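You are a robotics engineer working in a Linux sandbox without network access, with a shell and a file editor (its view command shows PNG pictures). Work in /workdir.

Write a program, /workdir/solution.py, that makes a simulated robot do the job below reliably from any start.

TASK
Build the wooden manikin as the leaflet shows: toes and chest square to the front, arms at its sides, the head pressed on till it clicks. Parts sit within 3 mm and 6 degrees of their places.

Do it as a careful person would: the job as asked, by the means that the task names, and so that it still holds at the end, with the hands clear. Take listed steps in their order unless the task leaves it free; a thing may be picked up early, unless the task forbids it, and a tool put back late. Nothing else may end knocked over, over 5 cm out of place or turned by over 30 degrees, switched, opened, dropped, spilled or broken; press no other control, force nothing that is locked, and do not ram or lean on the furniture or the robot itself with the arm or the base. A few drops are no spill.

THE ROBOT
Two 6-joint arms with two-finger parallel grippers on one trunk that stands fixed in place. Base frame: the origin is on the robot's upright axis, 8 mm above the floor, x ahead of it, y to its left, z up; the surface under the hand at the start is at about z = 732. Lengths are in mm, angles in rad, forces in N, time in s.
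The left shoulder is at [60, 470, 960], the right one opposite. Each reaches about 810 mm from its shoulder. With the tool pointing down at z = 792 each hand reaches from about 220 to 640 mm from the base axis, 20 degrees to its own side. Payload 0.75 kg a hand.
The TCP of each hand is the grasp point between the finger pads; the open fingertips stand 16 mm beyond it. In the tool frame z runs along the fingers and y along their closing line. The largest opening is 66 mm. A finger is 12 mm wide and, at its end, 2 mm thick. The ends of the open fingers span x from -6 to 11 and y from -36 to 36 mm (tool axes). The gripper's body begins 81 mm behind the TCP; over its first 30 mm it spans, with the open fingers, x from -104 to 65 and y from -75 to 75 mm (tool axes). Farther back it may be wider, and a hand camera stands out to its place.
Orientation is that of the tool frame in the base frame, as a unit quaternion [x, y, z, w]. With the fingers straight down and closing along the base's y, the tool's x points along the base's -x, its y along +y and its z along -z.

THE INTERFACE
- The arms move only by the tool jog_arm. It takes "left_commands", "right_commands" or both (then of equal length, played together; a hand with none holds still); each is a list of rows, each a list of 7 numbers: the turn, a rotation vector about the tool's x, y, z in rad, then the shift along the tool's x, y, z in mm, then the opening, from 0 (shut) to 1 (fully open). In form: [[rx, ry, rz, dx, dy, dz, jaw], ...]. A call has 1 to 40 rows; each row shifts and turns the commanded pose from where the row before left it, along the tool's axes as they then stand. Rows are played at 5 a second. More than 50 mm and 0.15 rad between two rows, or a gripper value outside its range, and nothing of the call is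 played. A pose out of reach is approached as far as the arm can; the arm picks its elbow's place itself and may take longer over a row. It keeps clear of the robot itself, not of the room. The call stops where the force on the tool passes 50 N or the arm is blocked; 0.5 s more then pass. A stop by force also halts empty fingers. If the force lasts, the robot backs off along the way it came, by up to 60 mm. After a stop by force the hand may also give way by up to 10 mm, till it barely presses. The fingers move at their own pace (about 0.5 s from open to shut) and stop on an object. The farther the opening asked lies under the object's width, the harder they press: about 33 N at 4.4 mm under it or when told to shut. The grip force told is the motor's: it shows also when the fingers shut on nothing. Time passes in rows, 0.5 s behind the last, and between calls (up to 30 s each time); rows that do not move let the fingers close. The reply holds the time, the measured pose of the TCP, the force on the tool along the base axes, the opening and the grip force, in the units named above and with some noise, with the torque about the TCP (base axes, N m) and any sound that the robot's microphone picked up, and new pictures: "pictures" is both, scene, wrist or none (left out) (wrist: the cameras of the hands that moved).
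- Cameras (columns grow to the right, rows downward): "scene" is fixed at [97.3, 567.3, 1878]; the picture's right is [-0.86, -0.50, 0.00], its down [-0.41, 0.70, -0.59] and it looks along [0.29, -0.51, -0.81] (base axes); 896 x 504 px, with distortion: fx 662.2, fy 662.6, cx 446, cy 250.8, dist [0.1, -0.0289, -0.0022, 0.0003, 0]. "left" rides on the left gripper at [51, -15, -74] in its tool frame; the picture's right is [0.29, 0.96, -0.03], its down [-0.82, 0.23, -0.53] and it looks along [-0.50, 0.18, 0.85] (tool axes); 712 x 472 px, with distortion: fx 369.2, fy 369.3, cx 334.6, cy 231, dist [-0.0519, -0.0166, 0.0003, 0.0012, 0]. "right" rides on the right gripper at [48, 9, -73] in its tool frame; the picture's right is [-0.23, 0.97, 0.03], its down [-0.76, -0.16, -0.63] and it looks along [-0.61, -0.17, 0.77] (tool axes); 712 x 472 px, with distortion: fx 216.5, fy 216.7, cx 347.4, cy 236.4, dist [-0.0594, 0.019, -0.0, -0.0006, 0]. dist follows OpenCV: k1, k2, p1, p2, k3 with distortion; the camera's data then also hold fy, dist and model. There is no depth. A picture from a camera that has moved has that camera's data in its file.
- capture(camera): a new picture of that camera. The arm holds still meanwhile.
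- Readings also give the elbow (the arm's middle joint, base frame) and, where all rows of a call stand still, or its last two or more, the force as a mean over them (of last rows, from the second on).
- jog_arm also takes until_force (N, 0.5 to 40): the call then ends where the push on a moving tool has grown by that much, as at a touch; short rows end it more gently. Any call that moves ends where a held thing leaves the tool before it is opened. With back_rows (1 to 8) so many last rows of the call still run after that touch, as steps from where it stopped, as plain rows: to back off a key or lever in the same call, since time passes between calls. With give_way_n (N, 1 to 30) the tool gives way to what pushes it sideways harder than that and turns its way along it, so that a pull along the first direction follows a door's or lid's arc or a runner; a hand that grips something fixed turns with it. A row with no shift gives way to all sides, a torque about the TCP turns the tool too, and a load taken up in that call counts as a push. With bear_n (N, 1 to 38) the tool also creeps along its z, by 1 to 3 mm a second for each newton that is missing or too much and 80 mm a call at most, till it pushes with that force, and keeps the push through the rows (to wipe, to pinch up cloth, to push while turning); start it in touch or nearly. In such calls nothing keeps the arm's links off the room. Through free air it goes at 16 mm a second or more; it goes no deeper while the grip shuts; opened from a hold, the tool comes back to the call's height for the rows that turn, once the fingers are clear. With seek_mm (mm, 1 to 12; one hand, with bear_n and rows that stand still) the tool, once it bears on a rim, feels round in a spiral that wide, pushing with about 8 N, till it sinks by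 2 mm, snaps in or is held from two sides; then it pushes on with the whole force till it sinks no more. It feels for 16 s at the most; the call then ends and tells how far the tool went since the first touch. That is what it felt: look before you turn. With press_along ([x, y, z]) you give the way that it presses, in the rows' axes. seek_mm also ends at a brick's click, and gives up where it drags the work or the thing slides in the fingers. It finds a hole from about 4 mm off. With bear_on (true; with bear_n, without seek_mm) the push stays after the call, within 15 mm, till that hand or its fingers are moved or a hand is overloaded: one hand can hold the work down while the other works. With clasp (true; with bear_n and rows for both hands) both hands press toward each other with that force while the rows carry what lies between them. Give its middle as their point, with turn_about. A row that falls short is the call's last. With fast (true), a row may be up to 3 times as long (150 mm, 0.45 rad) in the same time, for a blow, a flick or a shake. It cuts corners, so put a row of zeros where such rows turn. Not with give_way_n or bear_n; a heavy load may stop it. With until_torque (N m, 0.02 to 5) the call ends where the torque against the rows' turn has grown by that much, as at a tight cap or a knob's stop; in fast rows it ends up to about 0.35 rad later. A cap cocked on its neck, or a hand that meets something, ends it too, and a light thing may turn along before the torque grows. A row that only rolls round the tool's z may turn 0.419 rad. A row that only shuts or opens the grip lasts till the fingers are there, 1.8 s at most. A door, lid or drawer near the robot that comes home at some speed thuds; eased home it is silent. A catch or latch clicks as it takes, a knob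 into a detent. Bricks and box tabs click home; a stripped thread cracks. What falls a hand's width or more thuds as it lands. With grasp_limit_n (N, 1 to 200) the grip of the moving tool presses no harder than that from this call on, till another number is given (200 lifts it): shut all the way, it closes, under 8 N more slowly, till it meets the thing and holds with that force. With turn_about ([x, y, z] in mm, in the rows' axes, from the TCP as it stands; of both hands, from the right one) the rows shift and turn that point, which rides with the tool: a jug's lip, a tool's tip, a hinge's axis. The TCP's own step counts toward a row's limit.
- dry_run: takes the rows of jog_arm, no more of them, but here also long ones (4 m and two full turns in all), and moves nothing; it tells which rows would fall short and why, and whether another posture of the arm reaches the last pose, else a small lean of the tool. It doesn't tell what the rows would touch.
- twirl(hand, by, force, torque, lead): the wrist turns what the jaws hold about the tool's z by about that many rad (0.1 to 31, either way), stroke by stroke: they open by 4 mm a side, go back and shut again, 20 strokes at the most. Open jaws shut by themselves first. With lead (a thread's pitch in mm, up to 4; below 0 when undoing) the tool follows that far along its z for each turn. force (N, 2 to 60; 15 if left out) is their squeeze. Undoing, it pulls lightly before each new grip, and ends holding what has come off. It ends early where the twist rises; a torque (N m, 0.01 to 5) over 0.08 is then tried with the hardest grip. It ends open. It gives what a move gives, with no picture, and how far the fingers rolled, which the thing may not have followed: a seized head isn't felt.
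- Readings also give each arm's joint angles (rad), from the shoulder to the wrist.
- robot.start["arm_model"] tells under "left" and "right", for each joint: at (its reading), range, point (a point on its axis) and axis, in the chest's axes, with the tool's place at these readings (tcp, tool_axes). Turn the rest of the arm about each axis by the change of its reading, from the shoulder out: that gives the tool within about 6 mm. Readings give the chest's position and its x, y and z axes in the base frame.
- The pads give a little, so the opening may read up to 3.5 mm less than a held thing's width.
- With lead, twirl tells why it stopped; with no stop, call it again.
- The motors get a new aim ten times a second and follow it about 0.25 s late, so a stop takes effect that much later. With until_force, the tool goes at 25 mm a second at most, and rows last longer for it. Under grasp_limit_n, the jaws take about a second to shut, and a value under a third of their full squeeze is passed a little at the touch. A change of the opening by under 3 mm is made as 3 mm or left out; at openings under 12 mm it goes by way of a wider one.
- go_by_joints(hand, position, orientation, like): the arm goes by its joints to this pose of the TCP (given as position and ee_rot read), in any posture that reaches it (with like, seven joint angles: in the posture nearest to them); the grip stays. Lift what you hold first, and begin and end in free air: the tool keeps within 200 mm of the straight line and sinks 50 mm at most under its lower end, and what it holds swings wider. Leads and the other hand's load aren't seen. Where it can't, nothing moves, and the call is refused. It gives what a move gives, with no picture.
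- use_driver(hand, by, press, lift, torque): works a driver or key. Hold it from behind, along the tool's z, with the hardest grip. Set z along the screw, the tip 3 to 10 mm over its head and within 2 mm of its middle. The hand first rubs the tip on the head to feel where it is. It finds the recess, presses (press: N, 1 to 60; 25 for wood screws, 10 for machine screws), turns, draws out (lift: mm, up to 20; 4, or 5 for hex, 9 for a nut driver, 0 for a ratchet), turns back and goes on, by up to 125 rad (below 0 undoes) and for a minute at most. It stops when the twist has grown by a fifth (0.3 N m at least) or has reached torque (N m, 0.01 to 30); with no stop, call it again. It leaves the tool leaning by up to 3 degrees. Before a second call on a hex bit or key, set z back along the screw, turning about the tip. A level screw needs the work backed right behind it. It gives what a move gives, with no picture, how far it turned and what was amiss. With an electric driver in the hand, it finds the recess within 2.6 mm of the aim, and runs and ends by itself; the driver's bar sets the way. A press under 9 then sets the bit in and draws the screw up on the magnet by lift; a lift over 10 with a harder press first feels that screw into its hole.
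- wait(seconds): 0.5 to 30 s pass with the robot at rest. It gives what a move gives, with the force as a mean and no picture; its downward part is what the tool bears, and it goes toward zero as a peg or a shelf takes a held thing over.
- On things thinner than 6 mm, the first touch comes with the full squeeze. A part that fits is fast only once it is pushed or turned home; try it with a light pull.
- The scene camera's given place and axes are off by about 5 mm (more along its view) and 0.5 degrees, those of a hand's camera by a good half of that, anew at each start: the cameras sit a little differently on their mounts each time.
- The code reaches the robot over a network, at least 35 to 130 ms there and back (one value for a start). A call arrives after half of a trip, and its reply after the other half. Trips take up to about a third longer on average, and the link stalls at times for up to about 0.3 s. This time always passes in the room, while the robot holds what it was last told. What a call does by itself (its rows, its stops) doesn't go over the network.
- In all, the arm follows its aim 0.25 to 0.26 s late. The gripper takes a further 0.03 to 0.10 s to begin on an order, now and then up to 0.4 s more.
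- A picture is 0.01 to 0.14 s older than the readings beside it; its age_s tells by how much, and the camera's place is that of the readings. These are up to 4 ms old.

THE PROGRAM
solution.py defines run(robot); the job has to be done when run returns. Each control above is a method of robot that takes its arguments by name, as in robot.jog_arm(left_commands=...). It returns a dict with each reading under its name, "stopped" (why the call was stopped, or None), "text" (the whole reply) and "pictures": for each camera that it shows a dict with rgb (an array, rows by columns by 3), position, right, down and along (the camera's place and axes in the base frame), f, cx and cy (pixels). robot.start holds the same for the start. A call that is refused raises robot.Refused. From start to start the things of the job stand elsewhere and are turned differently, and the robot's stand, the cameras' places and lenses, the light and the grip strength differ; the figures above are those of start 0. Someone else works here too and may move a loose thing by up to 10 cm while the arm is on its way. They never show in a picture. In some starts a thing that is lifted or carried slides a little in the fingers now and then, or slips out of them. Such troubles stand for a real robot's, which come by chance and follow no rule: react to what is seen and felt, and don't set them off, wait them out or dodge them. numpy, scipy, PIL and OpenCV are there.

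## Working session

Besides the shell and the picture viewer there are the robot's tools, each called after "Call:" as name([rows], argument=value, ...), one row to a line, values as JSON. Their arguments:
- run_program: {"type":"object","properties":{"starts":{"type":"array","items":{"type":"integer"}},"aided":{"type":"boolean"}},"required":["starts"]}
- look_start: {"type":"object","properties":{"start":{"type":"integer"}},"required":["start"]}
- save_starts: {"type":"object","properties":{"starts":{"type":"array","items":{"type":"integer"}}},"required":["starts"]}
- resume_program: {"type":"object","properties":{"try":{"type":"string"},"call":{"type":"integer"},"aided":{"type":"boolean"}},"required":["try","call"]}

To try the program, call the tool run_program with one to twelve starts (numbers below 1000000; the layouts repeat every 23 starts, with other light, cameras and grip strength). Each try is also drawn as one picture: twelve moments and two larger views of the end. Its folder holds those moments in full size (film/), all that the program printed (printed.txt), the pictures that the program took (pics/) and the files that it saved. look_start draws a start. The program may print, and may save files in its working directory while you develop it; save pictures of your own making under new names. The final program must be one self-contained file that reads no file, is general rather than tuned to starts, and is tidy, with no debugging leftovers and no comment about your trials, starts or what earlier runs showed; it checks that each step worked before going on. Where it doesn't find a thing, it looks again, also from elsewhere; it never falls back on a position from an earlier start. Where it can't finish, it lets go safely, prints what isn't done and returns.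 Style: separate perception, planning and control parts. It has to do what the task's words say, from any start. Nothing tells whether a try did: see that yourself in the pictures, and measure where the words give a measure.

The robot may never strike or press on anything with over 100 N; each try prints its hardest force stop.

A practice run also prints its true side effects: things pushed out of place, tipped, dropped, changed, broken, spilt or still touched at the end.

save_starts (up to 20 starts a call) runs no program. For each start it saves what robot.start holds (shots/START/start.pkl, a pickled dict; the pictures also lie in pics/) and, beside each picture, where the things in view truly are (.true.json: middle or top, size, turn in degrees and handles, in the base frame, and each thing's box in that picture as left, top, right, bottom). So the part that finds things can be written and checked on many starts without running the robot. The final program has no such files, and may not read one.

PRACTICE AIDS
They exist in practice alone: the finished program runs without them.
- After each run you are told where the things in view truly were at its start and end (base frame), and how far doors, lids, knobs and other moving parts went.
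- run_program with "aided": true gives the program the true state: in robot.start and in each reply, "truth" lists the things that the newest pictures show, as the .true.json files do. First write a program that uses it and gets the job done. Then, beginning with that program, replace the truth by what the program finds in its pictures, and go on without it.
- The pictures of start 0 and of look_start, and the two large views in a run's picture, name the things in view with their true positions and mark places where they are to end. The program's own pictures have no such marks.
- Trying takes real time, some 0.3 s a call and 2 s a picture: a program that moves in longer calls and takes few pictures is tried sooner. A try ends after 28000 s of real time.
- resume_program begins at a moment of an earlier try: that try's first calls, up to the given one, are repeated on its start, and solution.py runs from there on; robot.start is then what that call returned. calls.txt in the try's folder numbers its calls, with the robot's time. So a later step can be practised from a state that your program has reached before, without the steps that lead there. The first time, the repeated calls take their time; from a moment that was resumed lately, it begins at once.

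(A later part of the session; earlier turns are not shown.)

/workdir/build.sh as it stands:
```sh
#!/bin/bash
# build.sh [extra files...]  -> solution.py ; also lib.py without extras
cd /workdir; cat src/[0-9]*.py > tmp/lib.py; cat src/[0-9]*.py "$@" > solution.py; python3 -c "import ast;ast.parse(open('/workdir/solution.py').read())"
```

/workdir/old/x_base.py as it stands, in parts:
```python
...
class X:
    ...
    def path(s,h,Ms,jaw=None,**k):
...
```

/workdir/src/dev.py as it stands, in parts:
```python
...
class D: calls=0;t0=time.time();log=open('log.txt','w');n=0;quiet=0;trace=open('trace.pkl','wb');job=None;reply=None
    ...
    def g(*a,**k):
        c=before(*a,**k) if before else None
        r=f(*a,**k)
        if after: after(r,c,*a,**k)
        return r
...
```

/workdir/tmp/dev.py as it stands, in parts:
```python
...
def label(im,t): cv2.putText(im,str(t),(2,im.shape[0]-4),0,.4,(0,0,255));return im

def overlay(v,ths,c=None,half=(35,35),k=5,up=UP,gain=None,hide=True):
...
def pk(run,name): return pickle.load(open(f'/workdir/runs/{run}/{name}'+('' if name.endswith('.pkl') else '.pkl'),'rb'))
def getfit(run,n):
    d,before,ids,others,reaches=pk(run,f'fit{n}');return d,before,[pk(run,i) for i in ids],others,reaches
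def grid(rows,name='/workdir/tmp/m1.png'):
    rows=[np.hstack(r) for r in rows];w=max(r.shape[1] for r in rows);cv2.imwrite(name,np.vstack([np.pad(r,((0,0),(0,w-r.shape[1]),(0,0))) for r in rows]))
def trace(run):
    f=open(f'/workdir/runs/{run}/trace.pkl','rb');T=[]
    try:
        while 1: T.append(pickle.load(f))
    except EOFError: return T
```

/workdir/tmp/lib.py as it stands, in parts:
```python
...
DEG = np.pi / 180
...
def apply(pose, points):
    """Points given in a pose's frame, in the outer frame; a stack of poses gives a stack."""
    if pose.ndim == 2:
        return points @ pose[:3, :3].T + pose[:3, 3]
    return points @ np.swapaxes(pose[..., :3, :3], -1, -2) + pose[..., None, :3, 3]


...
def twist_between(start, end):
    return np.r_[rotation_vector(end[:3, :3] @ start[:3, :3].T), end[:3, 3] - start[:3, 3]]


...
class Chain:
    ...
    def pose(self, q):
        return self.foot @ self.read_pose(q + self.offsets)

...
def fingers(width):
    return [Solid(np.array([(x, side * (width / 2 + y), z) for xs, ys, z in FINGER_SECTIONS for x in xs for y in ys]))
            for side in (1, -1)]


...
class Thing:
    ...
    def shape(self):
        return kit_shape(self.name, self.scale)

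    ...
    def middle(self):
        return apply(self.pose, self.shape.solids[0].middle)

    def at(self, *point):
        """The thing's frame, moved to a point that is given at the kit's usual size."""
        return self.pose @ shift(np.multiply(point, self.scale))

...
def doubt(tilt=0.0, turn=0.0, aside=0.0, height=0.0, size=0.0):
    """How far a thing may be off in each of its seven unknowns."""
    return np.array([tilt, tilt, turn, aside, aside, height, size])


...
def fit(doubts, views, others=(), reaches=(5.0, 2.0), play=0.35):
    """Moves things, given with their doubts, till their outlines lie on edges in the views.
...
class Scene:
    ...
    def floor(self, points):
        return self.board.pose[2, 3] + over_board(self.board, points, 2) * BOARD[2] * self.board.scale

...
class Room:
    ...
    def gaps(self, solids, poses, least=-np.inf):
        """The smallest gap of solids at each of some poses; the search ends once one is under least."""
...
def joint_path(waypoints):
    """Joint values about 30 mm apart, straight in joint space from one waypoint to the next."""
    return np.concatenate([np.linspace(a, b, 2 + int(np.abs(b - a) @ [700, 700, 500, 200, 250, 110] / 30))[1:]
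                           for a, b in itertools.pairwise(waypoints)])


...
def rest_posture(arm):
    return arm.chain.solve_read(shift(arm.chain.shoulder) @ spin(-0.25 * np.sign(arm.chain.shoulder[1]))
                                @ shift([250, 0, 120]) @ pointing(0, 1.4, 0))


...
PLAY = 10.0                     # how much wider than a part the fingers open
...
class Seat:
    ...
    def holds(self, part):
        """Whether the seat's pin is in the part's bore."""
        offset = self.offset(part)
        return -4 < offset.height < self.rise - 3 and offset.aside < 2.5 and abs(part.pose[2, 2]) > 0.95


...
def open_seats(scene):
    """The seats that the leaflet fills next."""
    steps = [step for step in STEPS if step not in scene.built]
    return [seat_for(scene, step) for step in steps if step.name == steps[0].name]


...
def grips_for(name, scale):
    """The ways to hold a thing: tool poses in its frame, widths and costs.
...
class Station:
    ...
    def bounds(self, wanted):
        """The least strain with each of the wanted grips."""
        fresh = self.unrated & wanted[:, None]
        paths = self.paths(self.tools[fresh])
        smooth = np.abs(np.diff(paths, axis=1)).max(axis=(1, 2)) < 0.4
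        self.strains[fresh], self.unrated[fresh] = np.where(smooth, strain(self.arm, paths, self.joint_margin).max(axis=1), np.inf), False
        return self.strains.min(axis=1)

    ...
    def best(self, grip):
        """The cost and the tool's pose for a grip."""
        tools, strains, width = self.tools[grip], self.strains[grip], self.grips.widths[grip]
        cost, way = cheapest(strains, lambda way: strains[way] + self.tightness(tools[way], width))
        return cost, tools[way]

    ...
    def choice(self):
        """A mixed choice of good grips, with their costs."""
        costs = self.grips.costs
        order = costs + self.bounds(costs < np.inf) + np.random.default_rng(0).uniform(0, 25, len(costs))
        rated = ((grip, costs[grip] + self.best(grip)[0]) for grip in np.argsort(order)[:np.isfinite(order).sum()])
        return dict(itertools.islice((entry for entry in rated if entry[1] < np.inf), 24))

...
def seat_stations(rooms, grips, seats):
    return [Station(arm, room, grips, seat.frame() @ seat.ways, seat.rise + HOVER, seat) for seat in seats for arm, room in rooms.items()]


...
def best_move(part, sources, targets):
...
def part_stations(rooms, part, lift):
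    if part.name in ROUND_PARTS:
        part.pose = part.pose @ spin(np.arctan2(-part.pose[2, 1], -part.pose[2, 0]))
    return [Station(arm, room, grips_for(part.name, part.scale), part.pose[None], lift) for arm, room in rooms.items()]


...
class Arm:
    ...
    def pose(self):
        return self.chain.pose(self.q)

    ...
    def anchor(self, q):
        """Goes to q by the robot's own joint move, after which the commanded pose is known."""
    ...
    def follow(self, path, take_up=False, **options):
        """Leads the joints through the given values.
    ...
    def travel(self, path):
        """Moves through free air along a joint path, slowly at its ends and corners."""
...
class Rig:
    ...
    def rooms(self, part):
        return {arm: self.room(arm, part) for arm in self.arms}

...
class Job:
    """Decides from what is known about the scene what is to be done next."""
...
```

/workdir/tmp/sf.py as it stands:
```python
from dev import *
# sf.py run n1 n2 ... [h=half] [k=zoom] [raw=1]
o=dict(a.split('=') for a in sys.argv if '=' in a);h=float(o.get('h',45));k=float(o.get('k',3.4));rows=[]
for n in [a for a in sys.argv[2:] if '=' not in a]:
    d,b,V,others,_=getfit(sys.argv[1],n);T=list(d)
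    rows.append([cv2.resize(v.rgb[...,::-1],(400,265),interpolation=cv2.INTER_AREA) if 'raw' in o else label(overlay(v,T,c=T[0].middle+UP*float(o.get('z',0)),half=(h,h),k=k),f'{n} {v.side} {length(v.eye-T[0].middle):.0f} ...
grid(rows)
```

```bash
cd /workdir && awk '$1>=467 && $1<=498' runs/037_start14/log.txt | sed "s/  */ /g" | cut -c1-100;  cat > tmp/s7.py <<'EOF'
from dev import *
rows=[]
for n,idx in((32,(0,1,2)),(41,(0,1,2)),(124,range(10))):
    d,b,V,others,_=getfit('037_start14',n);T=[t for t in others if t.name in('shin','plinth','thigh')];P=others[1];c=P.at(0,-10,28)[:3,3]
    rows.append([label(overlay(V[i],T,c,(40,40),2.7),f'{n} {i}') for i in idx])
grid([rows[0]+rows[1],rows[2][:5],rows[2][5:]])
EOF
python3 tmp/s7.py
```

```text
 467 fit 36 locate_held lrr shin s0.62 n259 r[ 0.8 -0.4 0.7] d[ 0.2 -0.1 0.1]
 467 fit 37 locate_on_seat lrr plinth s0.63 n975 r[0. 0. 0.6] d[-0.4 -0.2 -0.2]
 467 fit 38 locate_on_seat lrr shin s0.60 n261 r[ 0.2 -0. -0.1] d[0.1 0.3 0.5] plinth s0.65 n980 r[ 
 467 measured h146.2 a3.2 turn-0.1 tilt1.2 rise 131.40
 470 aimed h132.7 a0.5 turn-0.1 tilt0.5
 479 lowered True h3.2 a0.5 turn-0.3 tilt0.3 [0. 0.6 2. ]
 481 fit 39 has_slipped l shin s0.71 n79 r[ 0.7 0.7 -0.3] d[-0.6 -0.3 -0.8]
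 485 lowered True h2.0 a0.6 turn0.1 tilt0.2 [-6.7 5.5 2. ]
 497 fit 40 locate_on_seat lrr plinth s0.56 n1182 r[ 0. 0. -0.7] d[0.5 0.4 0.5]
 497 fit 41 locate_on_seat lrr shin s0.63 n337 r[ 0.3 -0.1 4.6] d[ 0.7 1.1 -0.9] plinth s0.57 n1172 
 498 PLACED shin 1 h0.4 a0.8 turn5.4 tilt0.4 821s TRUE shin+ 5, shin- -23
```

View /workdir/tmp/m1.png

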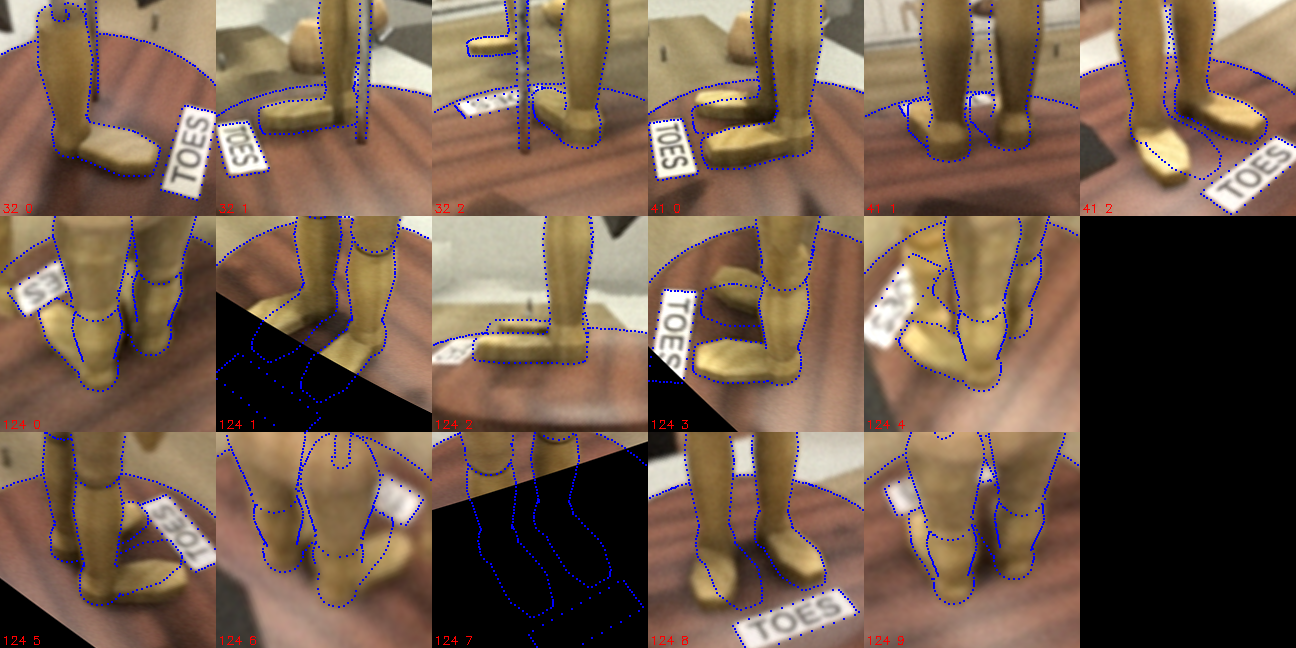

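```bash
cd /workdir && cat > tmp/tr.py <<'EOF'
from dev import *
for t in trace(sys.argv[1]):
    if int(sys.argv[2])<=t[0]<=int(sys.argv[3]): print(t[0],f'{t[1]:.1f}','/'.join(t[3][1:4]),t[4][0],t[5],'' if t[6] is None else ((t[6]-t[5])*1e3).round().astype(int),t[8].round().astype(int),t[10],t[11][:3,3].round().astype(int))
EOF
python3 tmp/tr.py 037_start2 759 784 | sed 's/  */ /g'; python3 - <<'EOF'
import sys;sys.path.insert(0,'/workdir/tmp')
from dev import *
j=pk('037_start2','ck742');print(j.rig.arms[1].chain.low,j.rig.arms[1].chain.high,[a.chain.offsets/DEG for a in j.rig.arms])
EOF
```

```text
759 1333.9 follow/settle/reach r [0.74 1.18 0.64 1.16 0.59 1.75] [ 2 -11 -11 4 0 1] [-6 -6 2] 22.8 [526 118 861]
760 1335.3 set_jaw/grasp/fetch r [0.74 1.18 0.64 1.17 0.59 1.74] [ 3 -11 -11 -4 0 9] [-1 -2 2] 11.5 [526 118 861]
761 1338.7 follow/slide/fetch r [0.74 1.16 0.65 1.1 0.61 1.82] [ 1 -96 -26 -12 10 17] [ 16 17 -11] 11.5 [523 115 864]
762 1339.8 has_slipped/deliver/fetch l [-0.25 -0.46 1.96 0. 1.48 -0. ] [ 0 -15 -2 -1 -3 3] [2 0 1] 65.8 [ 299 413 1084]
764 1341.7 follow/travel/go r [0.71 1.16 0.66 1.06 0.55 1.83] [ -418 -753 1393 -469 419 -3339] [-3 -5 -3] 12.2 [548 99 863]
765 1343.8 work/run/run l [-0.25 -0.46 1.96 -0. 1.48 -0. ] [ -1 -14 -3 1 -2 3] [ 0 0 -1] 65.8 [ 299 413 1084]
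766 1344.9 has_slipped/deliver/advance l [-0.25 -0.46 1.96 -0. 1.48 -0. ] [ -1 -14 -3 1 -2 3] [ 0 -1 -1] 65.8 [ 299 413 1084]
768 1346.1 watch/deliver/advance l [-0.25 -0.46 1.96 -0. 1.48 -0. ] [ -1 -14 -3 1 -2 3] [0 0 0] 65.8 [ 299 413 1084]
770 1351.1 follow/travel/go l [-0.27 1.01 0.79 -0.97 1.38 2.75] [ -4 -11 -16 -12 -2 2] [-9 3 1] 65.8 [581 163 890]
771 1352.2 look_at/watch/deliver l [-0.28 1.01 0.79 -0.97 1.38 2.75] [ -4 -13 -15 -11 -2 2] [-9 3 1] 65.8 [581 162 890]
773 1356.5 follow/travel/go l [-0.22 0.61 1.78 -1.62 0.89 2.25] [ -1 -10 -3 1 -2 -5] [1 1 2] 65.8 [531 203 876]
774 1357.6 look_at/watch/deliver l [-0.23 0.61 1.78 -1.62 0.89 2.25] [ -1 -11 -3 1 -2 -5] [1 0 2] 65.8 [531 203 875]
776 1361.5 follow/travel/go l [-0.25 -0.46 1.97 0. 1.47 -0. ] [ 0 -32 2 -2 6 1] [ 4 -1 2] 65.8 [ 300 413 1081]
777 1362.3 rest/watch/deliver l [-0.25 -0.47 1.97 0. 1.47 -0.01] [ 2 -2 0] 65.8 [ 298 413 1083]
778 1364.7 follow/travel/go r [0.72 1.15 0.67 1.08 0.53 1.73] [ -65 -242 434 -1281 1192 -4177] [-7 -4 1] 12.0 [550 100 864]
779 1366.8 work/run/run l [-0.25 -0.47 1.97 0. 1.47 -0. ] [ 1 -22 -6 -2 2 3] [ 1 -1 1] 65.8 [ 298 413 1083]
780 1375.2 follow/travel/go r [ 0.23 -0.5 1.97 0.02 1.46 -0.02] [ 19 7 -6 -21 13 13] [4 1 2] 12.0 [ 309 -412 1092]
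781 1376.1 rest/lay_aside/recover r [ 0.25 -0.47 1.97 -0. 1.48 0.01] [-2 -1 -2] 12.0 [ 309 -410 1086]
782 1382.1 follow/travel/go r [ 0.67 0.7 1.37 -0.04 1.28 2.37] [ 3 -4 -15 -2 -3 9] [-5 -4 1] 12.0 [ 431 -180 818]
783 1384.7 follow/slide/lower r [ 0.67 0.73 1.38 -0.04 1.24 2.38] [ 2 -4 -3 -1 3 2] [1 1 2] 12.0 [ 430 -179 800]
784 1385.9 follow/slide/lower r [ 0.67 0.74 1.37 -0.04 1.24 2.38] [ -3 -7 -12 2 1 -4] [-5 -4 0] 12.0 [ 430 -179 796]
[-3.05 -1.82  0.03 -3.05 -1.83 -3.05] [3.05 1.22 3.11 3.05 2.2  3.05] [array([ 0.8 , -0.27, -0.72, -0.2 ,  3.65,  2.82]), array([ 1.93, -0.48, -0.51, -3.56, -1.17,  6.43])]
```

```bash
cd /workdir && cat > tmp/s8.py <<'EOF'
from dev import *
ch=pk('037_start2','ck742').rig.arms[1].chain;R=[]
for run in ('031_start4','031_start8','037_start2','037_start14'):
    last={}
    for t in trace(run):
        q=t[5];s=t[4]
        if t[6] is not None and s in last and 'follow' in t[3][:3] and t[7][1]<0 and last[s][1]-(t[6][1]+.06)>.01:
            z=t[11][:3,2]@[np.cos(q[0]),np.sin(q[0]),0];r=ch.upper*np.sin(q[1]+ch.crank)+ch.fore*np.sin(q[1]+q[2])
            R.append((6.4*np.sin(q[1]+ch.crank)+3.4*np.sin(q[1]+q[2]),z,r,(t[6][1]-q[1])*1e3,q[1],q[2],s=='left',t[0]))
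        last[s]=q
R=np.array(R);R=R[np.argsort(-R[:,0]-R[:,1])];print(R[:22])
j=pk('037_start2','ck742');sc=j.scene;rig=j.rig
a=[p for p in sc.loose if p.name=='arm' and p.middle[1]>0][0];rooms=rig.rooms(a);g=grips_for('arm',a.scale)
S=part_stations(rooms,a,35.);T=seat_stations(rooms,g,open_seats(sc))
for s in S+T: print(s.arm.side,s.seat and s.seat.step,np.sort(list(s.choice.values()))[:5],len(s.choice))
print(best_move(a,S,T).cost)
for gi in list(S[0].choice)[:12]: print(S[0].choice[gi].round(1),g.holds[gi][:3,2],g.widths[gi].round(1),[np.round([t.bounds(g.costs<99)[gi],t.best(gi)[0]],1) for t in T if t.arm is S[0].arm])
EOF
python3 tmp/s8.py
```

```text
[[   9.56    0.72  590.31  -96.48    1.16    0.65    0.    761.  ]
 [   9.31    0.78  575.22  -54.37    1.06    0.83    1.    453.  ]
 [   9.29    0.58  576.53  -52.22    1.03    0.82    0.    560.  ]
 [   8.98    0.7   566.79  -56.08    0.86    0.68    1.     24.  ]
 [   9.56    0.12  592.71  -66.19    1.12    0.6     0.    367.  ]
 [   8.97    0.7   566.05  -50.26    0.86    0.69    1.     24.  ]
 [   8.95    0.7   565.35  -46.7     0.85    0.69    1.     24.  ]
 [   8.94    0.7   564.79  -42.52    0.85    0.7     1.     24.  ]
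 [   9.14    0.42  564.69  -57.18    1.01    0.94    0.    442.  ]
 [   8.78    0.77  543.38  -50.06    0.91    1.11    1.    441.  ]
 [   9.21    0.33  573.7   -59.6     0.98    0.83    0.    702.  ]
 [   9.06    0.44  555.47  -56.38    1.04    1.01    1.    512.  ]
 [   9.01    0.48  560.08  -59.11    0.94    0.97    0.    325.  ]
 [   9.05    0.43  565.01  -54.46    0.93    0.91    1.    623.  ]
 [   8.95    0.4   553.83  -52.19    0.95    1.03    0.    256.  ]
 [   9.39   -0.06  586.24  -48.6     1.02    0.52    1.    747.  ]
 [   9.13    0.12  567.22  -51.49    0.97    0.91    0.    635.  ]
 [   8.86    0.35  555.37  -49.7     0.87    0.99    0.    691.  ]
 [   9.25   -0.06  579.27  -58.53    0.96    0.69    1.    838.  ]
 [   8.97    0.21  560.39  -56.47    0.91    0.96    1.   1737.  ]
 [   8.52    0.65  543.54  -60.59    0.74    0.7     1.     27.  ]
 [   8.81    0.35  548.59  -51.82    0.89    1.07    0.    245.  ]]
left None [0.81 0.83 0.96 0.96 1.11] 24
right None [6.92 7.25 7.26] 3
left Step(name='arm', side=1) [15.29 15.53] 2
right Step(name='arm', side=1) [2.21 2.21 2.9  2.9  2.9 ] 24
left Step(name='arm', side=-1) [] 0
right Step(name='arm', side=-1) [0.64 1.48 1.79 1.92 2.04] 24
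inf
1.0 [ 0.64  0.   -0.77] 15.1 [array([inf, inf]), array([inf, inf])]
2.2 [ 0.87  0.   -0.5 ] 15.1 [array([inf, inf]), array([inf, inf])]
2.0 [ 0.62  0.17 -0.77] 15.1 [array([inf, inf]), array([inf, inf])]
1.8 [ 0.5   0.   -0.87] 15.1 [array([inf, inf]), array([inf, inf])]
2.3 [ 0.17 -0.04 -0.98] 15.1 [array([inf, inf]), array([inf, inf])]
2.5 [ 0.84  0.22 -0.5 ] 15.1 [array([inf, inf]), array([inf, inf])]
2.6 [ 0.98  0.   -0.17] 15.1 [array([inf, inf]), array([inf, inf])]
0.8 [ 0.33 -0.09 -0.94] 15.1 [array([inf, inf]), array([inf, inf])]
1.1 [ 0.77  0.   -0.64] 15.1 [array([inf, inf]), array([inf, inf])]
1.8 [ 0.33 -0.09 -0.94] 15.1 [array([inf, inf]), array([inf, inf])]
2.0 [ 0.17  0.   -0.98] 15.1 [array([inf, inf]), array([inf, inf])]
1.6 [ 0.94  0.   -0.34] 15.1 [array([inf, inf]), array([inf, inf])]
```

```bash
cd /workdir && awk '$1>=745 && $1<=786' runs/037_start2/log.txt | sed "s/  */ /g" | cut -c1-110; n=$(awk '$1==777 && /locate_held/{print $3}' runs/037_start2/log.txt); m=$(awk '$1==763 && /has_slipped/{print $3}' runs/037_start2/log.txt); python3 tmp/sf.py 037_start2 $((m-1)) $n h=36 k=4.2 z=-8; sed -n 761p runs/037_start2/calls.txt
```

```text
 745 GRASP arm right cost 19.7 w12.4 at [530. 142. 875.] dir [ 0.22 0.87 -0.45] -> (np.float64(181.08722826443
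 752 fit 85 reach rr arm s0.73 n371 r[0.8 0.2 1.4] d[-0.7 -0.5 0.7]
 756 fit 86 reach rrr arm s0.71 n562 r[-0. -0.1 -0. ] d[-0.4 -0.2 0.2]
 760 closed 11.50 err [ 0.06 -0.27 -0.56]
 763 fit 87 has_slipped r arm s0.44 n153 r[-1.2 2.3 -3.4] d[1.1 0.2 0.1]
 764 STOP stopped in row 5 (right hand): the arm was blocked; the commanded pose is now the measured one
 764 TROUBLE the right arm stopped in row 5 (right hand): the arm was blocked; the commanded pose is now the m
 767 fit 88 has_slipped r arm s0.28 n156 r[ 1.7 1.5 -0.6] d[-0.2 1.1 0.8]
 777 fit 89 locate_held rll arm s0.56 n485 r[ 0.9 1.6 11.6] d[-0.7 3.8 0.6]
 778 STOP stopped in row 5 (right hand): the arm was blocked; the commanded pose is now the measured one
 778 TROUBLE the right arm stopped in row 5 (right hand): the arm was blocked; the commanded pose is now the m
 784 lowered True h0.6 a0.6 turn-0.1 tilt0.1 [-4.9 -4.2 0.5]
761 1338.7 s jog_arm
```

View /workdir/tmp/m1.png

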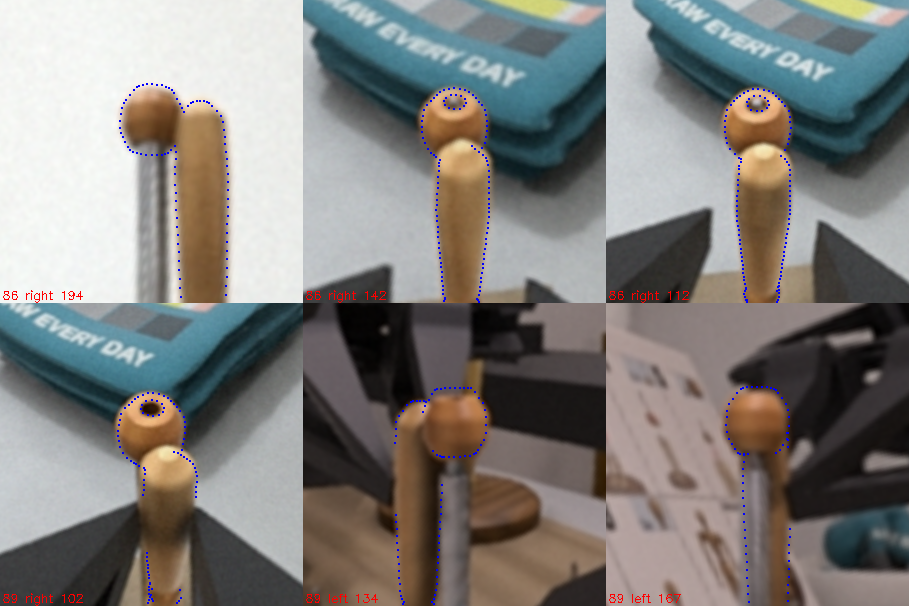

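```bash
cd /workdir && cat > tmp/s9.py <<'EOF'
from dev import *
j,V=pk('037_start2','survey1115');sc=j.scene;rig=j.rig
a=[p for p in sc.loose if p.name=='arm'][0];rooms=rig.rooms(a);g=grips_for('arm',a.scale)
print(a.pose,sc.floor(a.middle),apply(a.pose,a.shape.corners)[:,2].min(),len(g.holds))
b=replace(sc.board);fit({b: doubt(0.003, 0.03, 8, 1)}, V, reaches=(20.0,10.0, 2.9));print(b.support,twist_between(sc.board.pose,b.pose)/[DEG,DEG,DEG,1,1,1])
S=part_stations(rooms,a,35.);T=seat_stations(rooms,g,open_seats(sc))
for s in S+T: print(s.arm.side,s.seat and s.seat.step,np.sort(list(s.choice.values()))[:5],len(s.choice),np.isfinite(s.bounds(g.costs<99)).sum())
s=S[1]
for i in np.argsort(s.tools[:,0,2,2])[:10]:
    print(apply(g.holds[i],np.array([4,0,8.])).round(),s.tools[i,0,:3,2],s.strains[i],rooms[s.arm].gaps(fingers(round(g.widths[i]+PLAY)),s.tools[i,0]))
EOF
python3 tmp/s9.py
```

```text
[[  -0.96    0.09    0.25  475.62]
 [   0.25   -0.03    0.97 -176.68]
 [   0.09    1.      0.01  760.16]
 [   0.      0.      0.      1.  ]] 753.3289777411953 752.694664578947 845
0.6561512647157901 [-0.06 -0.06 -2.96 13.11 -7.04 -0.09]
left None [] 0 0
right None [10.62 10.81] 2 44
left Step(name='arm', side=1) [15.6] 1 82
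right Step(name='arm', side=1) [2.21 2.21 2.46 2.82 2.83] 24 261
[14.  3. -7.] [ 0.16 -0.04 -0.99] [0.01] [1.25]
[13.  3. -8.] [-0.04  0.2  -0.98] [0.04] [1.35]
[14.  3. -8.] [ 0.2   0.13 -0.97] [0.5] [0.38]
[13.  3. -8.] [ 0.    0.36 -0.93] [0.13] [0.63]
[13.  3. -8.] [ 0.    0.36 -0.93] [0.13] [0.64]
[14.  3. -8.] [ 0.24  0.3  -0.92] [1.26] [-0.32]
[12.  3. -8.] [-0.29  0.26 -0.92] [0.09] [-1.76]
[14.  3. -7.] [ 0.41 -0.1  -0.91] [0.24] [-1.78]
[14.  3. -7.] [ 0.41 -0.1  -0.91] [1.23] [-1.78]
[14.  3. -7.] [ 0.36 -0.26 -0.9 ] [0.12] [-2.51]
```

```bash
cd /workdir && cat > src/x5.py <<'EOF'

def _run(robot):
    job=Job(robot);rig=job.rig
    for a in rig.arms:
        a.anchor(rest_posture(a));o=[]
        for q1,q2,q4 in((.95,.6,.7),(1.05,.6,.7),(1.12,.6,.6),(1.18,.64,1.0),(1.18,.64,.4),(1.18,.46,.3)):
            q=np.array([0,q1,q2,0,q4,0]);a.travel(joint_path([a.q,q+[0,-.3,.1,0,0,0],q]));z=a.pose[2,3];b=a.q[1]
            try: a.follow(a.q-np.outer(np.linspace(0,.05,12)[1:],[0,1,0,0,0,0]),take_up=True)
            except Trouble as e: o.append('B')
            o.append(f'{6.4*np.sin(q1+a.chain.crank)+3.4*np.sin(q1+q2)+np.sin(q1+q2+q4):.2f}:{(b-a.q[1])*1e3:.0f}')
            try: a.travel(joint_path([a.q,np.array([0,.5,1,0,.7,0])]))
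            except Trouble as e: o.append('T')
        print(a.side,*o)
EOF
./build.sh src/dev.py src/x5.py
```

```text
(no output)
```

Call:
run_program(starts=[2,14], aided=true)

```text
start 2: the program ran to its end; ended at 108 s after 39 calls; force stops 0; side effects: none; picture: runs/038_start2/film.png
truly, at the start (base frame, mm): manikin plinth middle [318.0, -87.0, 824.0], turned 18.0 degrees; manikin shin middle [570.0, -83.0, 778.0], turned 115.0 degrees; manikin thigh middle [497.0, 149.0, 779.0], turned -72.0 degrees; manikin shin middle [619.0, -193.0, 747.0], turned -25.0 degrees; manikin thigh middle [473.0, -320.0, 779.0], turned -108.0 degrees; hip block middle [447.0, -21.0, 804.0], turned 105.0 degrees; waist ball middle [395.0, -178.0, 757.0], turned -111.0 degrees; chest block middle [341.0, 102.0, 774.0], turned -6.0 degrees; manikin arm middle [530.0, 132.0, 818.0], turned -90.0 degrees; manikin arm middle [510.0, -273.0, 818.0], turned -90.0 degrees; manikin head middle [496.0, -167.0, 772.0], turned -63.0 degrees; manikin board middle [438.0, -84.0, 809.0], turned -90.0 degrees; folded teal t-shirt middle [603.0, 359.0, 789.0]; folded teal t-shirt middle [607.0, 354.0, 769.0]; manikin leaflet middle [749.0, -121.0, 872.0], turned -96.0 degrees
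truly, at the end (base frame, mm): manikin plinth middle [318.0, -87.0, 824.0], turned 18.0 degrees; manikin shin middle [570.0, -83.0, 778.0], turned 115.0 degrees; manikin thigh middle [497.0, 149.0, 779.0], turned -72.0 degrees; manikin thigh middle [473.0, -320.0, 779.0], turned -108.0 degrees; hip block middle [447.0, -21.0, 804.0], turned 105.0 degrees; waist ball middle [395.0, -178.0, 757.0], turned -111.0 degrees; chest block middle [341.0, 102.0, 774.0], turned -6.0 degrees; manikin arm middle [530.0, 132.0, 818.0], turned -90.0 degrees; manikin arm middle [510.0, -273.0, 818.0], turned -90.0 degrees; folded teal t-shirt middle [604.0, 359.0, 788.0]; teal t-shirt middle [613.0, -489.0, 775.0], its own corners (two of the hem, then the upper outer ends) [[553.0, -493.0, 744.0], [606.0, -487.0, 744.0], [650.0, -589.0, 744.0], [561.0, -412.0, 744.0]], the middle of its top edge [698.0, -496.0, 746.0], 19% lying open; folded teal t-shirt middle [607.0, 354.0, 768.0]; shirt basket middle [610.0, -500.0, 768.0], turned -89.0 degrees; folded teal t-shirt middle [607.0, 362.0, 748.0]; red tape gun middle [529.0, 685.0, 768.0], turned 7.0 degrees; manikin leaflet middle [749.0, -121.0, 872.0], turned -96.0 degrees
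left 10.01:47 10.17:49 10.29:51 9.89:48 10.37:54 10.60:46
right 10.01:51 10.17:47 10.29:55 9.89:54 10.37:49 10.60:50
  39 END 98s

start 14: the program ran to its end; ended at 107 s after 40 calls; force stops 0; side effects: none; picture: runs/038_start14/film.png
truly, at the start (base frame, mm): manikin plinth middle [320.0, 32.0, 831.0], turned 84.0 degrees; manikin shin middle [530.0, -86.0, 787.0], turned 159.0 degrees; manikin thigh middle [561.0, 45.0, 788.0], turned 44.0 degrees; manikin shin middle [597.0, -209.0, 787.0], turned -95.0 degrees; manikin thigh middle [593.0, -20.0, 788.0], turned -49.0 degrees; hip block middle [343.0, -160.0, 813.0], turned 154.0 degrees; waist ball middle [479.0, -275.0, 766.0], turned 69.0 degrees; chest block middle [281.0, -233.0, 774.0], turned 3.0 degrees; manikin arm middle [563.0, 153.0, 827.0], turned -89.0 degrees; manikin arm middle [549.0, -247.0, 827.0], turned -89.0 degrees; manikin head middle [554.0, -152.0, 770.0], turned -55.0 degrees; manikin board middle [475.0, -62.0, 818.0], turned -89.0 degrees
truly, at the end (base frame, mm): manikin plinth middle [320.0, 32.0, 831.0], turned 84.0 degrees; manikin shin middle [530.0, -86.0, 787.0], turned 159.0 degrees; manikin thigh middle [561.0, 45.0, 788.0], turned 44.0 degrees; manikin shin middle [597.0, -209.0, 787.0], turned -95.0 degrees; manikin thigh middle [593.0, -20.0, 788.0], turned -49.0 degrees; hip block middle [343.0, -160.0, 813.0], turned 154.0 degrees; waist ball middle [479.0, -275.0, 766.0], turned 69.0 degrees; chest block middle [281.0, -233.0, 774.0], turned 3.0 degrees; manikin arm middle [563.0, 153.0, 827.0], turned -89.0 degrees; manikin arm middle [549.0, -247.0, 827.0], turned -89.0 degrees; manikin head middle [554.0, -152.0, 770.0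], turned -55.0 degrees; folded teal t-shirt middle [677.0, 390.0, 796.0]; teal t-shirt middle [638.0, -464.0, 785.0], its own corners (two of the hem, then the upper outer ends) [[578.0, -466.0, 754.0], [632.0, -461.0, 754.0], [673.0, -565.0, 754.0], [588.0, -385.0, 754.0]], the middle of its top edge [723.0, -473.0, 756.0], 20% lying open; folded teal t-shirt middle [679.0, 384.0, 776.0]; shirt basket middle [635.0, -475.0, 778.0], turned -90.0 degrees; folded teal t-shirt middle [678.0, 393.0, 758.0]
left 10.01:47 10.17:43 10.29:49 9.89:47 10.37:48 10.60:51
right 10.01:54 10.17:47 10.29:47 9.89:58 10.37:55 10.60:56
  40 END 131s
```

```bash
cd /workdir && wc -l src/*.py && cat build.sh r.sh && cat src/00_head.py src/10_kinematics.py
```

```text
   145 src/00_head.py
    95 src/10_kinematics.py
   163 src/20_shapes.py
   102 src/22_manikin.py
   168 src/30_views.py
   128 src/32_fitting.py
   328 src/34_finding.py
   121 src/40_planning.py
   368 src/42_grips.py
   278 src/50_control.py
   213 src/52_handling.py
   263 src/60_job.py
    93 src/dev.py
    20 src/e12.py
    23 src/e13.py
    30 src/x1.py
    22 src/x2.py
    10 src/x3.py
     3 src/x4.py
    13 src/x5.py
     7 src/xt.py
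  2593 total
#!/bin/bash
# build.sh [extra files...]  -> solution.py ; also lib.py without extras
cd /workdir; cat src/[0-9]*.py > tmp/lib.py; cat src/[0-9]*.py "$@" > solution.py; python3 -c "import ast;ast.parse(open('/workdir/solution.py').read())"
#!/bin/bash
# r.sh RUN CALL : prepare a resume
echo /workdir/runs/$1/ck$2.pkl > /workdir/tmp/resume.txt; ls $(cat /workdir/tmp/resume.txt) >/dev/null; /workdir/build.sh src/dev.py ${@:3}
"""Builds the wooden manikin with two arms.

The program calibrates both arms from their own pictures, finds the board, the plinth and the
parts by fitting their shapes to those pictures, and then threads one part after the other onto
its pin while the free hand watches from the side.

Sections: geometry, kinematics, shapes, perception, planning, control, the job.
Lengths are in mm and angles in rad; a pose is a 4 x 4 matrix in the base frame.
"""
import contextlib
import functools
import itertools
from collections import Counter, namedtuple
from dataclasses import dataclass, replace

import cv2
import numpy as np
from scipy import ndimage
from scipy.optimize import lsq_linear
from scipy.spatial import ConvexHull, cKDTree
from scipy.spatial.transform import Rotation

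SIDES = ("left", "right")
UP = np.array([0.0, 0.0, 1.0])
DEG = np.pi / 180


class Trouble(Exception):
    """A step did not work out; the message tells what was seen or felt."""


class NoWay(Trouble):
    """No free way was found, and nothing has moved."""


def first(entry):
    return entry[0]


# ======================================================================================
# Geometry
# ======================================================================================

def unit(v):
    v = np.asarray(v, float)
    return v / np.maximum(np.linalg.norm(v, axis=-1, keepdims=True), 1e-12)


def length(v):
    return np.linalg.norm(v, axis=-1)


def angle_between(a, b):
    return np.arccos(np.clip(np.sum(unit(a) * unit(b), axis=-1), -1, 1))


def wrap(angle, period=2 * np.pi):
    return (angle + period / 2) % period - period / 2


def about(axis, angle):
    """Rotation matrices about the coordinate axis 0, 1 or 2."""
    angle = np.asarray(angle, float)
    i, j = (axis + 1) % 3, (axis + 2) % 3
    out = np.zeros(angle.shape + (3, 3))
    out[..., axis, axis] = 1
    out[..., i, i] = out[..., j, j] = np.cos(angle)
    out[..., j, i] = np.sin(angle)
    out[..., i, j] = -np.sin(angle)
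    return out


def rotation(vector):
    return cv2.Rodrigues(np.array(vector, float))[0]


def rotation_vector(matrix):
    return Rotation.from_matrix(matrix).as_rotvec()


def swing(a, b):
    """The smallest rotation that takes direction a to direction b."""
    return rotation(unit(np.cross(a, b)) * angle_between(a, b))


def pose_of(turn=np.eye(3), place=(0, 0, 0)):
    turn, place = np.asarray(turn, float), np.asarray(place, float)
    out = np.zeros(np.broadcast_shapes(turn.shape[:-2], place.shape[:-1]) + (4, 4))
    out[..., :3, :3], out[..., :3, 3], out[..., 3, 3] = turn, place, 1
    return out


def shift(offset):
    return pose_of(place=offset)


def spin(angle):
    return pose_of(about(2, angle))


def pointing(azimuth, pitch, roll):
    """Tool poses that point along an azimuth and down by a pitch; at roll 0 the camera is below."""
    return pose_of(about(2, azimuth) @ about(1, np.pi / 2 + np.asarray(pitch)) @ about(2, roll))


def combinations_of(*values):
    return [column.ravel() for column in np.meshgrid(*values, indexing="ij")]


def full_turn(count):
    return np.arange(count) * 2 * np.pi / count


def inverse(pose):
    back = np.swapaxes(pose[..., :3, :3], -1, -2)
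    return pose_of(back, -(back @ pose[..., :3, 3:])[..., 0])


def apply(pose, points):
    """Points given in a pose's frame, in the outer frame; a stack of poses gives a stack."""
    if pose.ndim == 2:
        return points @ pose[:3, :3].T + pose[:3, 3]
    return points @ np.swapaxes(pose[..., :3, :3], -1, -2) + pose[..., None, :3, 3]


def nudged(pose, twist):
    """A pose turned about its own origin and shifted, both in base axes."""
    return pose_of(rotation(twist[:3]) @ pose[:3, :3], pose[:3, 3] + twist[3:])


def twist_between(start, end):
    return np.r_[rotation_vector(end[:3, :3] @ start[:3, :3].T), end[:3, 3] - start[:3, 3]]


def heading(pose):
    return np.arctan2(pose[1, 0], pose[0, 0])


def straight_line(start, end, step, turn=0.05):
    """Poses from just after start to end, at most one step and one turn apart."""
    twist = twist_between(start, end)
    count = max(1, int(np.ceil(max(length(twist[3:]) / step, length(twist[:3]) / turn))))
    return np.array([nudged(start, twist * (k + 1) / count) for k in range(count)])


# ======================================================================================
# Kinematics
# ======================================================================================

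class Chain:
    """One arm: waist, shoulder, elbow and a three-joint wrist.

    Joint values are those that the motors read. The true angles differ from them by constant
    offsets, and the arm's foot stands a little off its place. The calibration finds both;
    "read" poses leave them out, as the robot itself does.
    """
    MOTORS = [0, 1, 3, 4, 5, 6]

    def __init__(self, model, chest):
        points = np.array(model["point"], float) + chest
        hand = np.sign(model["axis"][0][2])
        self.signs = np.array([hand, 1, 1, hand, 1, hand])
        self.low, self.high = np.sort(np.array(model["range"])[self.MOTORS].T * self.signs, axis=0)
        self.shoulder = points[1]
        self.upper = length(points[3] - points[1])
        self.fore = length(points[5] - points[3])
        self.tool = length(np.array(model["tcp"]) + chest - points[5])
        self.crank = model["at"][3] - angle_between(points[3] - points[1], points[5] - points[3])
        self.offsets, self.foot = np.zeros(6), np.eye(4)

    def correct(self, offsets, twist):
        self.offsets = offsets.copy()
        self.foot = nudged(shift(self.shoulder), twist) @ shift(-self.shoulder)

    def from_reading(self, angles):
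        return np.array(angles, float)[self.MOTORS] * self.signs

    def to_reading(self, q):
        return np.insert(q * self.signs, 2, 0.0).tolist()

    def read_frames(self, q):
        """Upper arm, forearm and tool; each link reaches along its frame's z."""
        waist = about(2, q[..., 0])
        upper, fore = waist @ about(1, q[..., 1] + self.crank), waist @ about(1, q[..., 1] + q[..., 2])
        tool = fore @ about(2, q[..., 3]) @ about(1, q[..., 4]) @ about(2, q[..., 5])
        elbow = self.shoulder + self.upper * upper[..., 2]
        tcp = elbow + self.fore * fore[..., 2] + self.tool * tool[..., 2]
        return pose_of(upper, self.shoulder), pose_of(fore, elbow), pose_of(tool, tcp)

    def frames(self, q):
        return [self.foot @ frame for frame in self.read_frames(q + self.offsets)]

    def read_pose(self, q):
        return self.read_frames(q)[2]

    def pose(self, q):
        return self.foot @ self.read_pose(q + self.offsets)

    def jacobian(self, q, point=(0, 0, 0)):
        """Turn of the tool and shift of a point in the tool's frame, for each joint (6 x 6)."""
        _, fore, tool = self.read_frames(q)
        wrist = apply(fore, UP * self.fore)
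        axes = np.array([UP, fore[:3, 1], fore[:3, 1], fore[:3, 2], (fore @ spin(q[3]))[:3, 1], tool[:3, 2]])
        pivots = np.array([self.shoulder, self.shoulder, fore[:3, 3], wrist, wrist, wrist])
        return np.vstack([axes.T, np.cross(axes, apply(tool, np.asarray(point)) - pivots).T])

    def solve_read(self, pose):
        """Joint values for read poses, elbow up and wrist bent forward; NaN if out of reach."""
        wrist = pose[..., :3, 3] - self.tool * pose[..., :3, 2] - self.shoulder
        cosine = (length(wrist) ** 2 - self.upper ** 2 - self.fore ** 2) / (2 * self.upper * self.fore)
        fold = np.where(np.abs(cosine) < 1, np.arccos(np.clip(cosine, -1, 1)), np.nan)
        waist = np.arctan2(wrist[..., 1], wrist[..., 0])
        shoulder = (np.arctan2(length(wrist[..., :2]), wrist[..., 2]) - self.crank
                    - np.arctan2(self.fore * np.sin(fold), self.upper + self.fore * np.cos(fold)))
        elbow = fold + self.crank
        rest = np.swapaxes(about(2, waist) @ about(1, shoulder + elbow), -1, -2) @ pose[..., :3, :3]
        return np.stack([waist, shoulder, elbow,
                         np.arctan2(rest[..., 1, 2], rest[..., 0, 2]),
                         np.arccos(np.clip(rest[..., 2, 2], -1, 1)),
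                         np.arctan2(rest[..., 2, 1], -rest[..., 2, 0])], axis=-1)

    def solve(self, pose):
        return self.solve_read(inverse(self.foot) @ pose) - self.offsets

    def approach(self, q, pose):
        """The joint values within limits that come closest to a pose near the one at q."""
        low, high = np.maximum(self.low, [-9, -9, self.crank + 0.2, -9, 0.17, -9]) + 0.003, self.high - 0.003
        weight = np.repeat([30.0, 1.0], 3)
        for _ in range(2):
            rows = np.vstack([weight[:, None] * self.jacobian(q + self.offsets), 1.5 * np.eye(6)])
            q = q + lsq_linear(rows, np.r_[weight * twist_between(self.pose(q), pose), np.zeros(6)], (low - q, high - q), "bvls").x
        return q

    def within_limits(self, q, margin=0.06):
        """Whether joints are in range, with elbow and wrist bent and the wrist off the waist's axis."""
        stretched = (q[..., 2] < self.crank + 0.2 + margin) | (q[..., 4] < 0.17 + margin)
        out = self.upper * np.sin(q[..., 1] + self.crank) + self.fore * np.sin(q[..., 1] + q[..., 2])
        return np.all((q > self.low + margin) & (q < self.high - margin), axis=-1) & ~stretched & (out > 120 + 200 * margin)
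```

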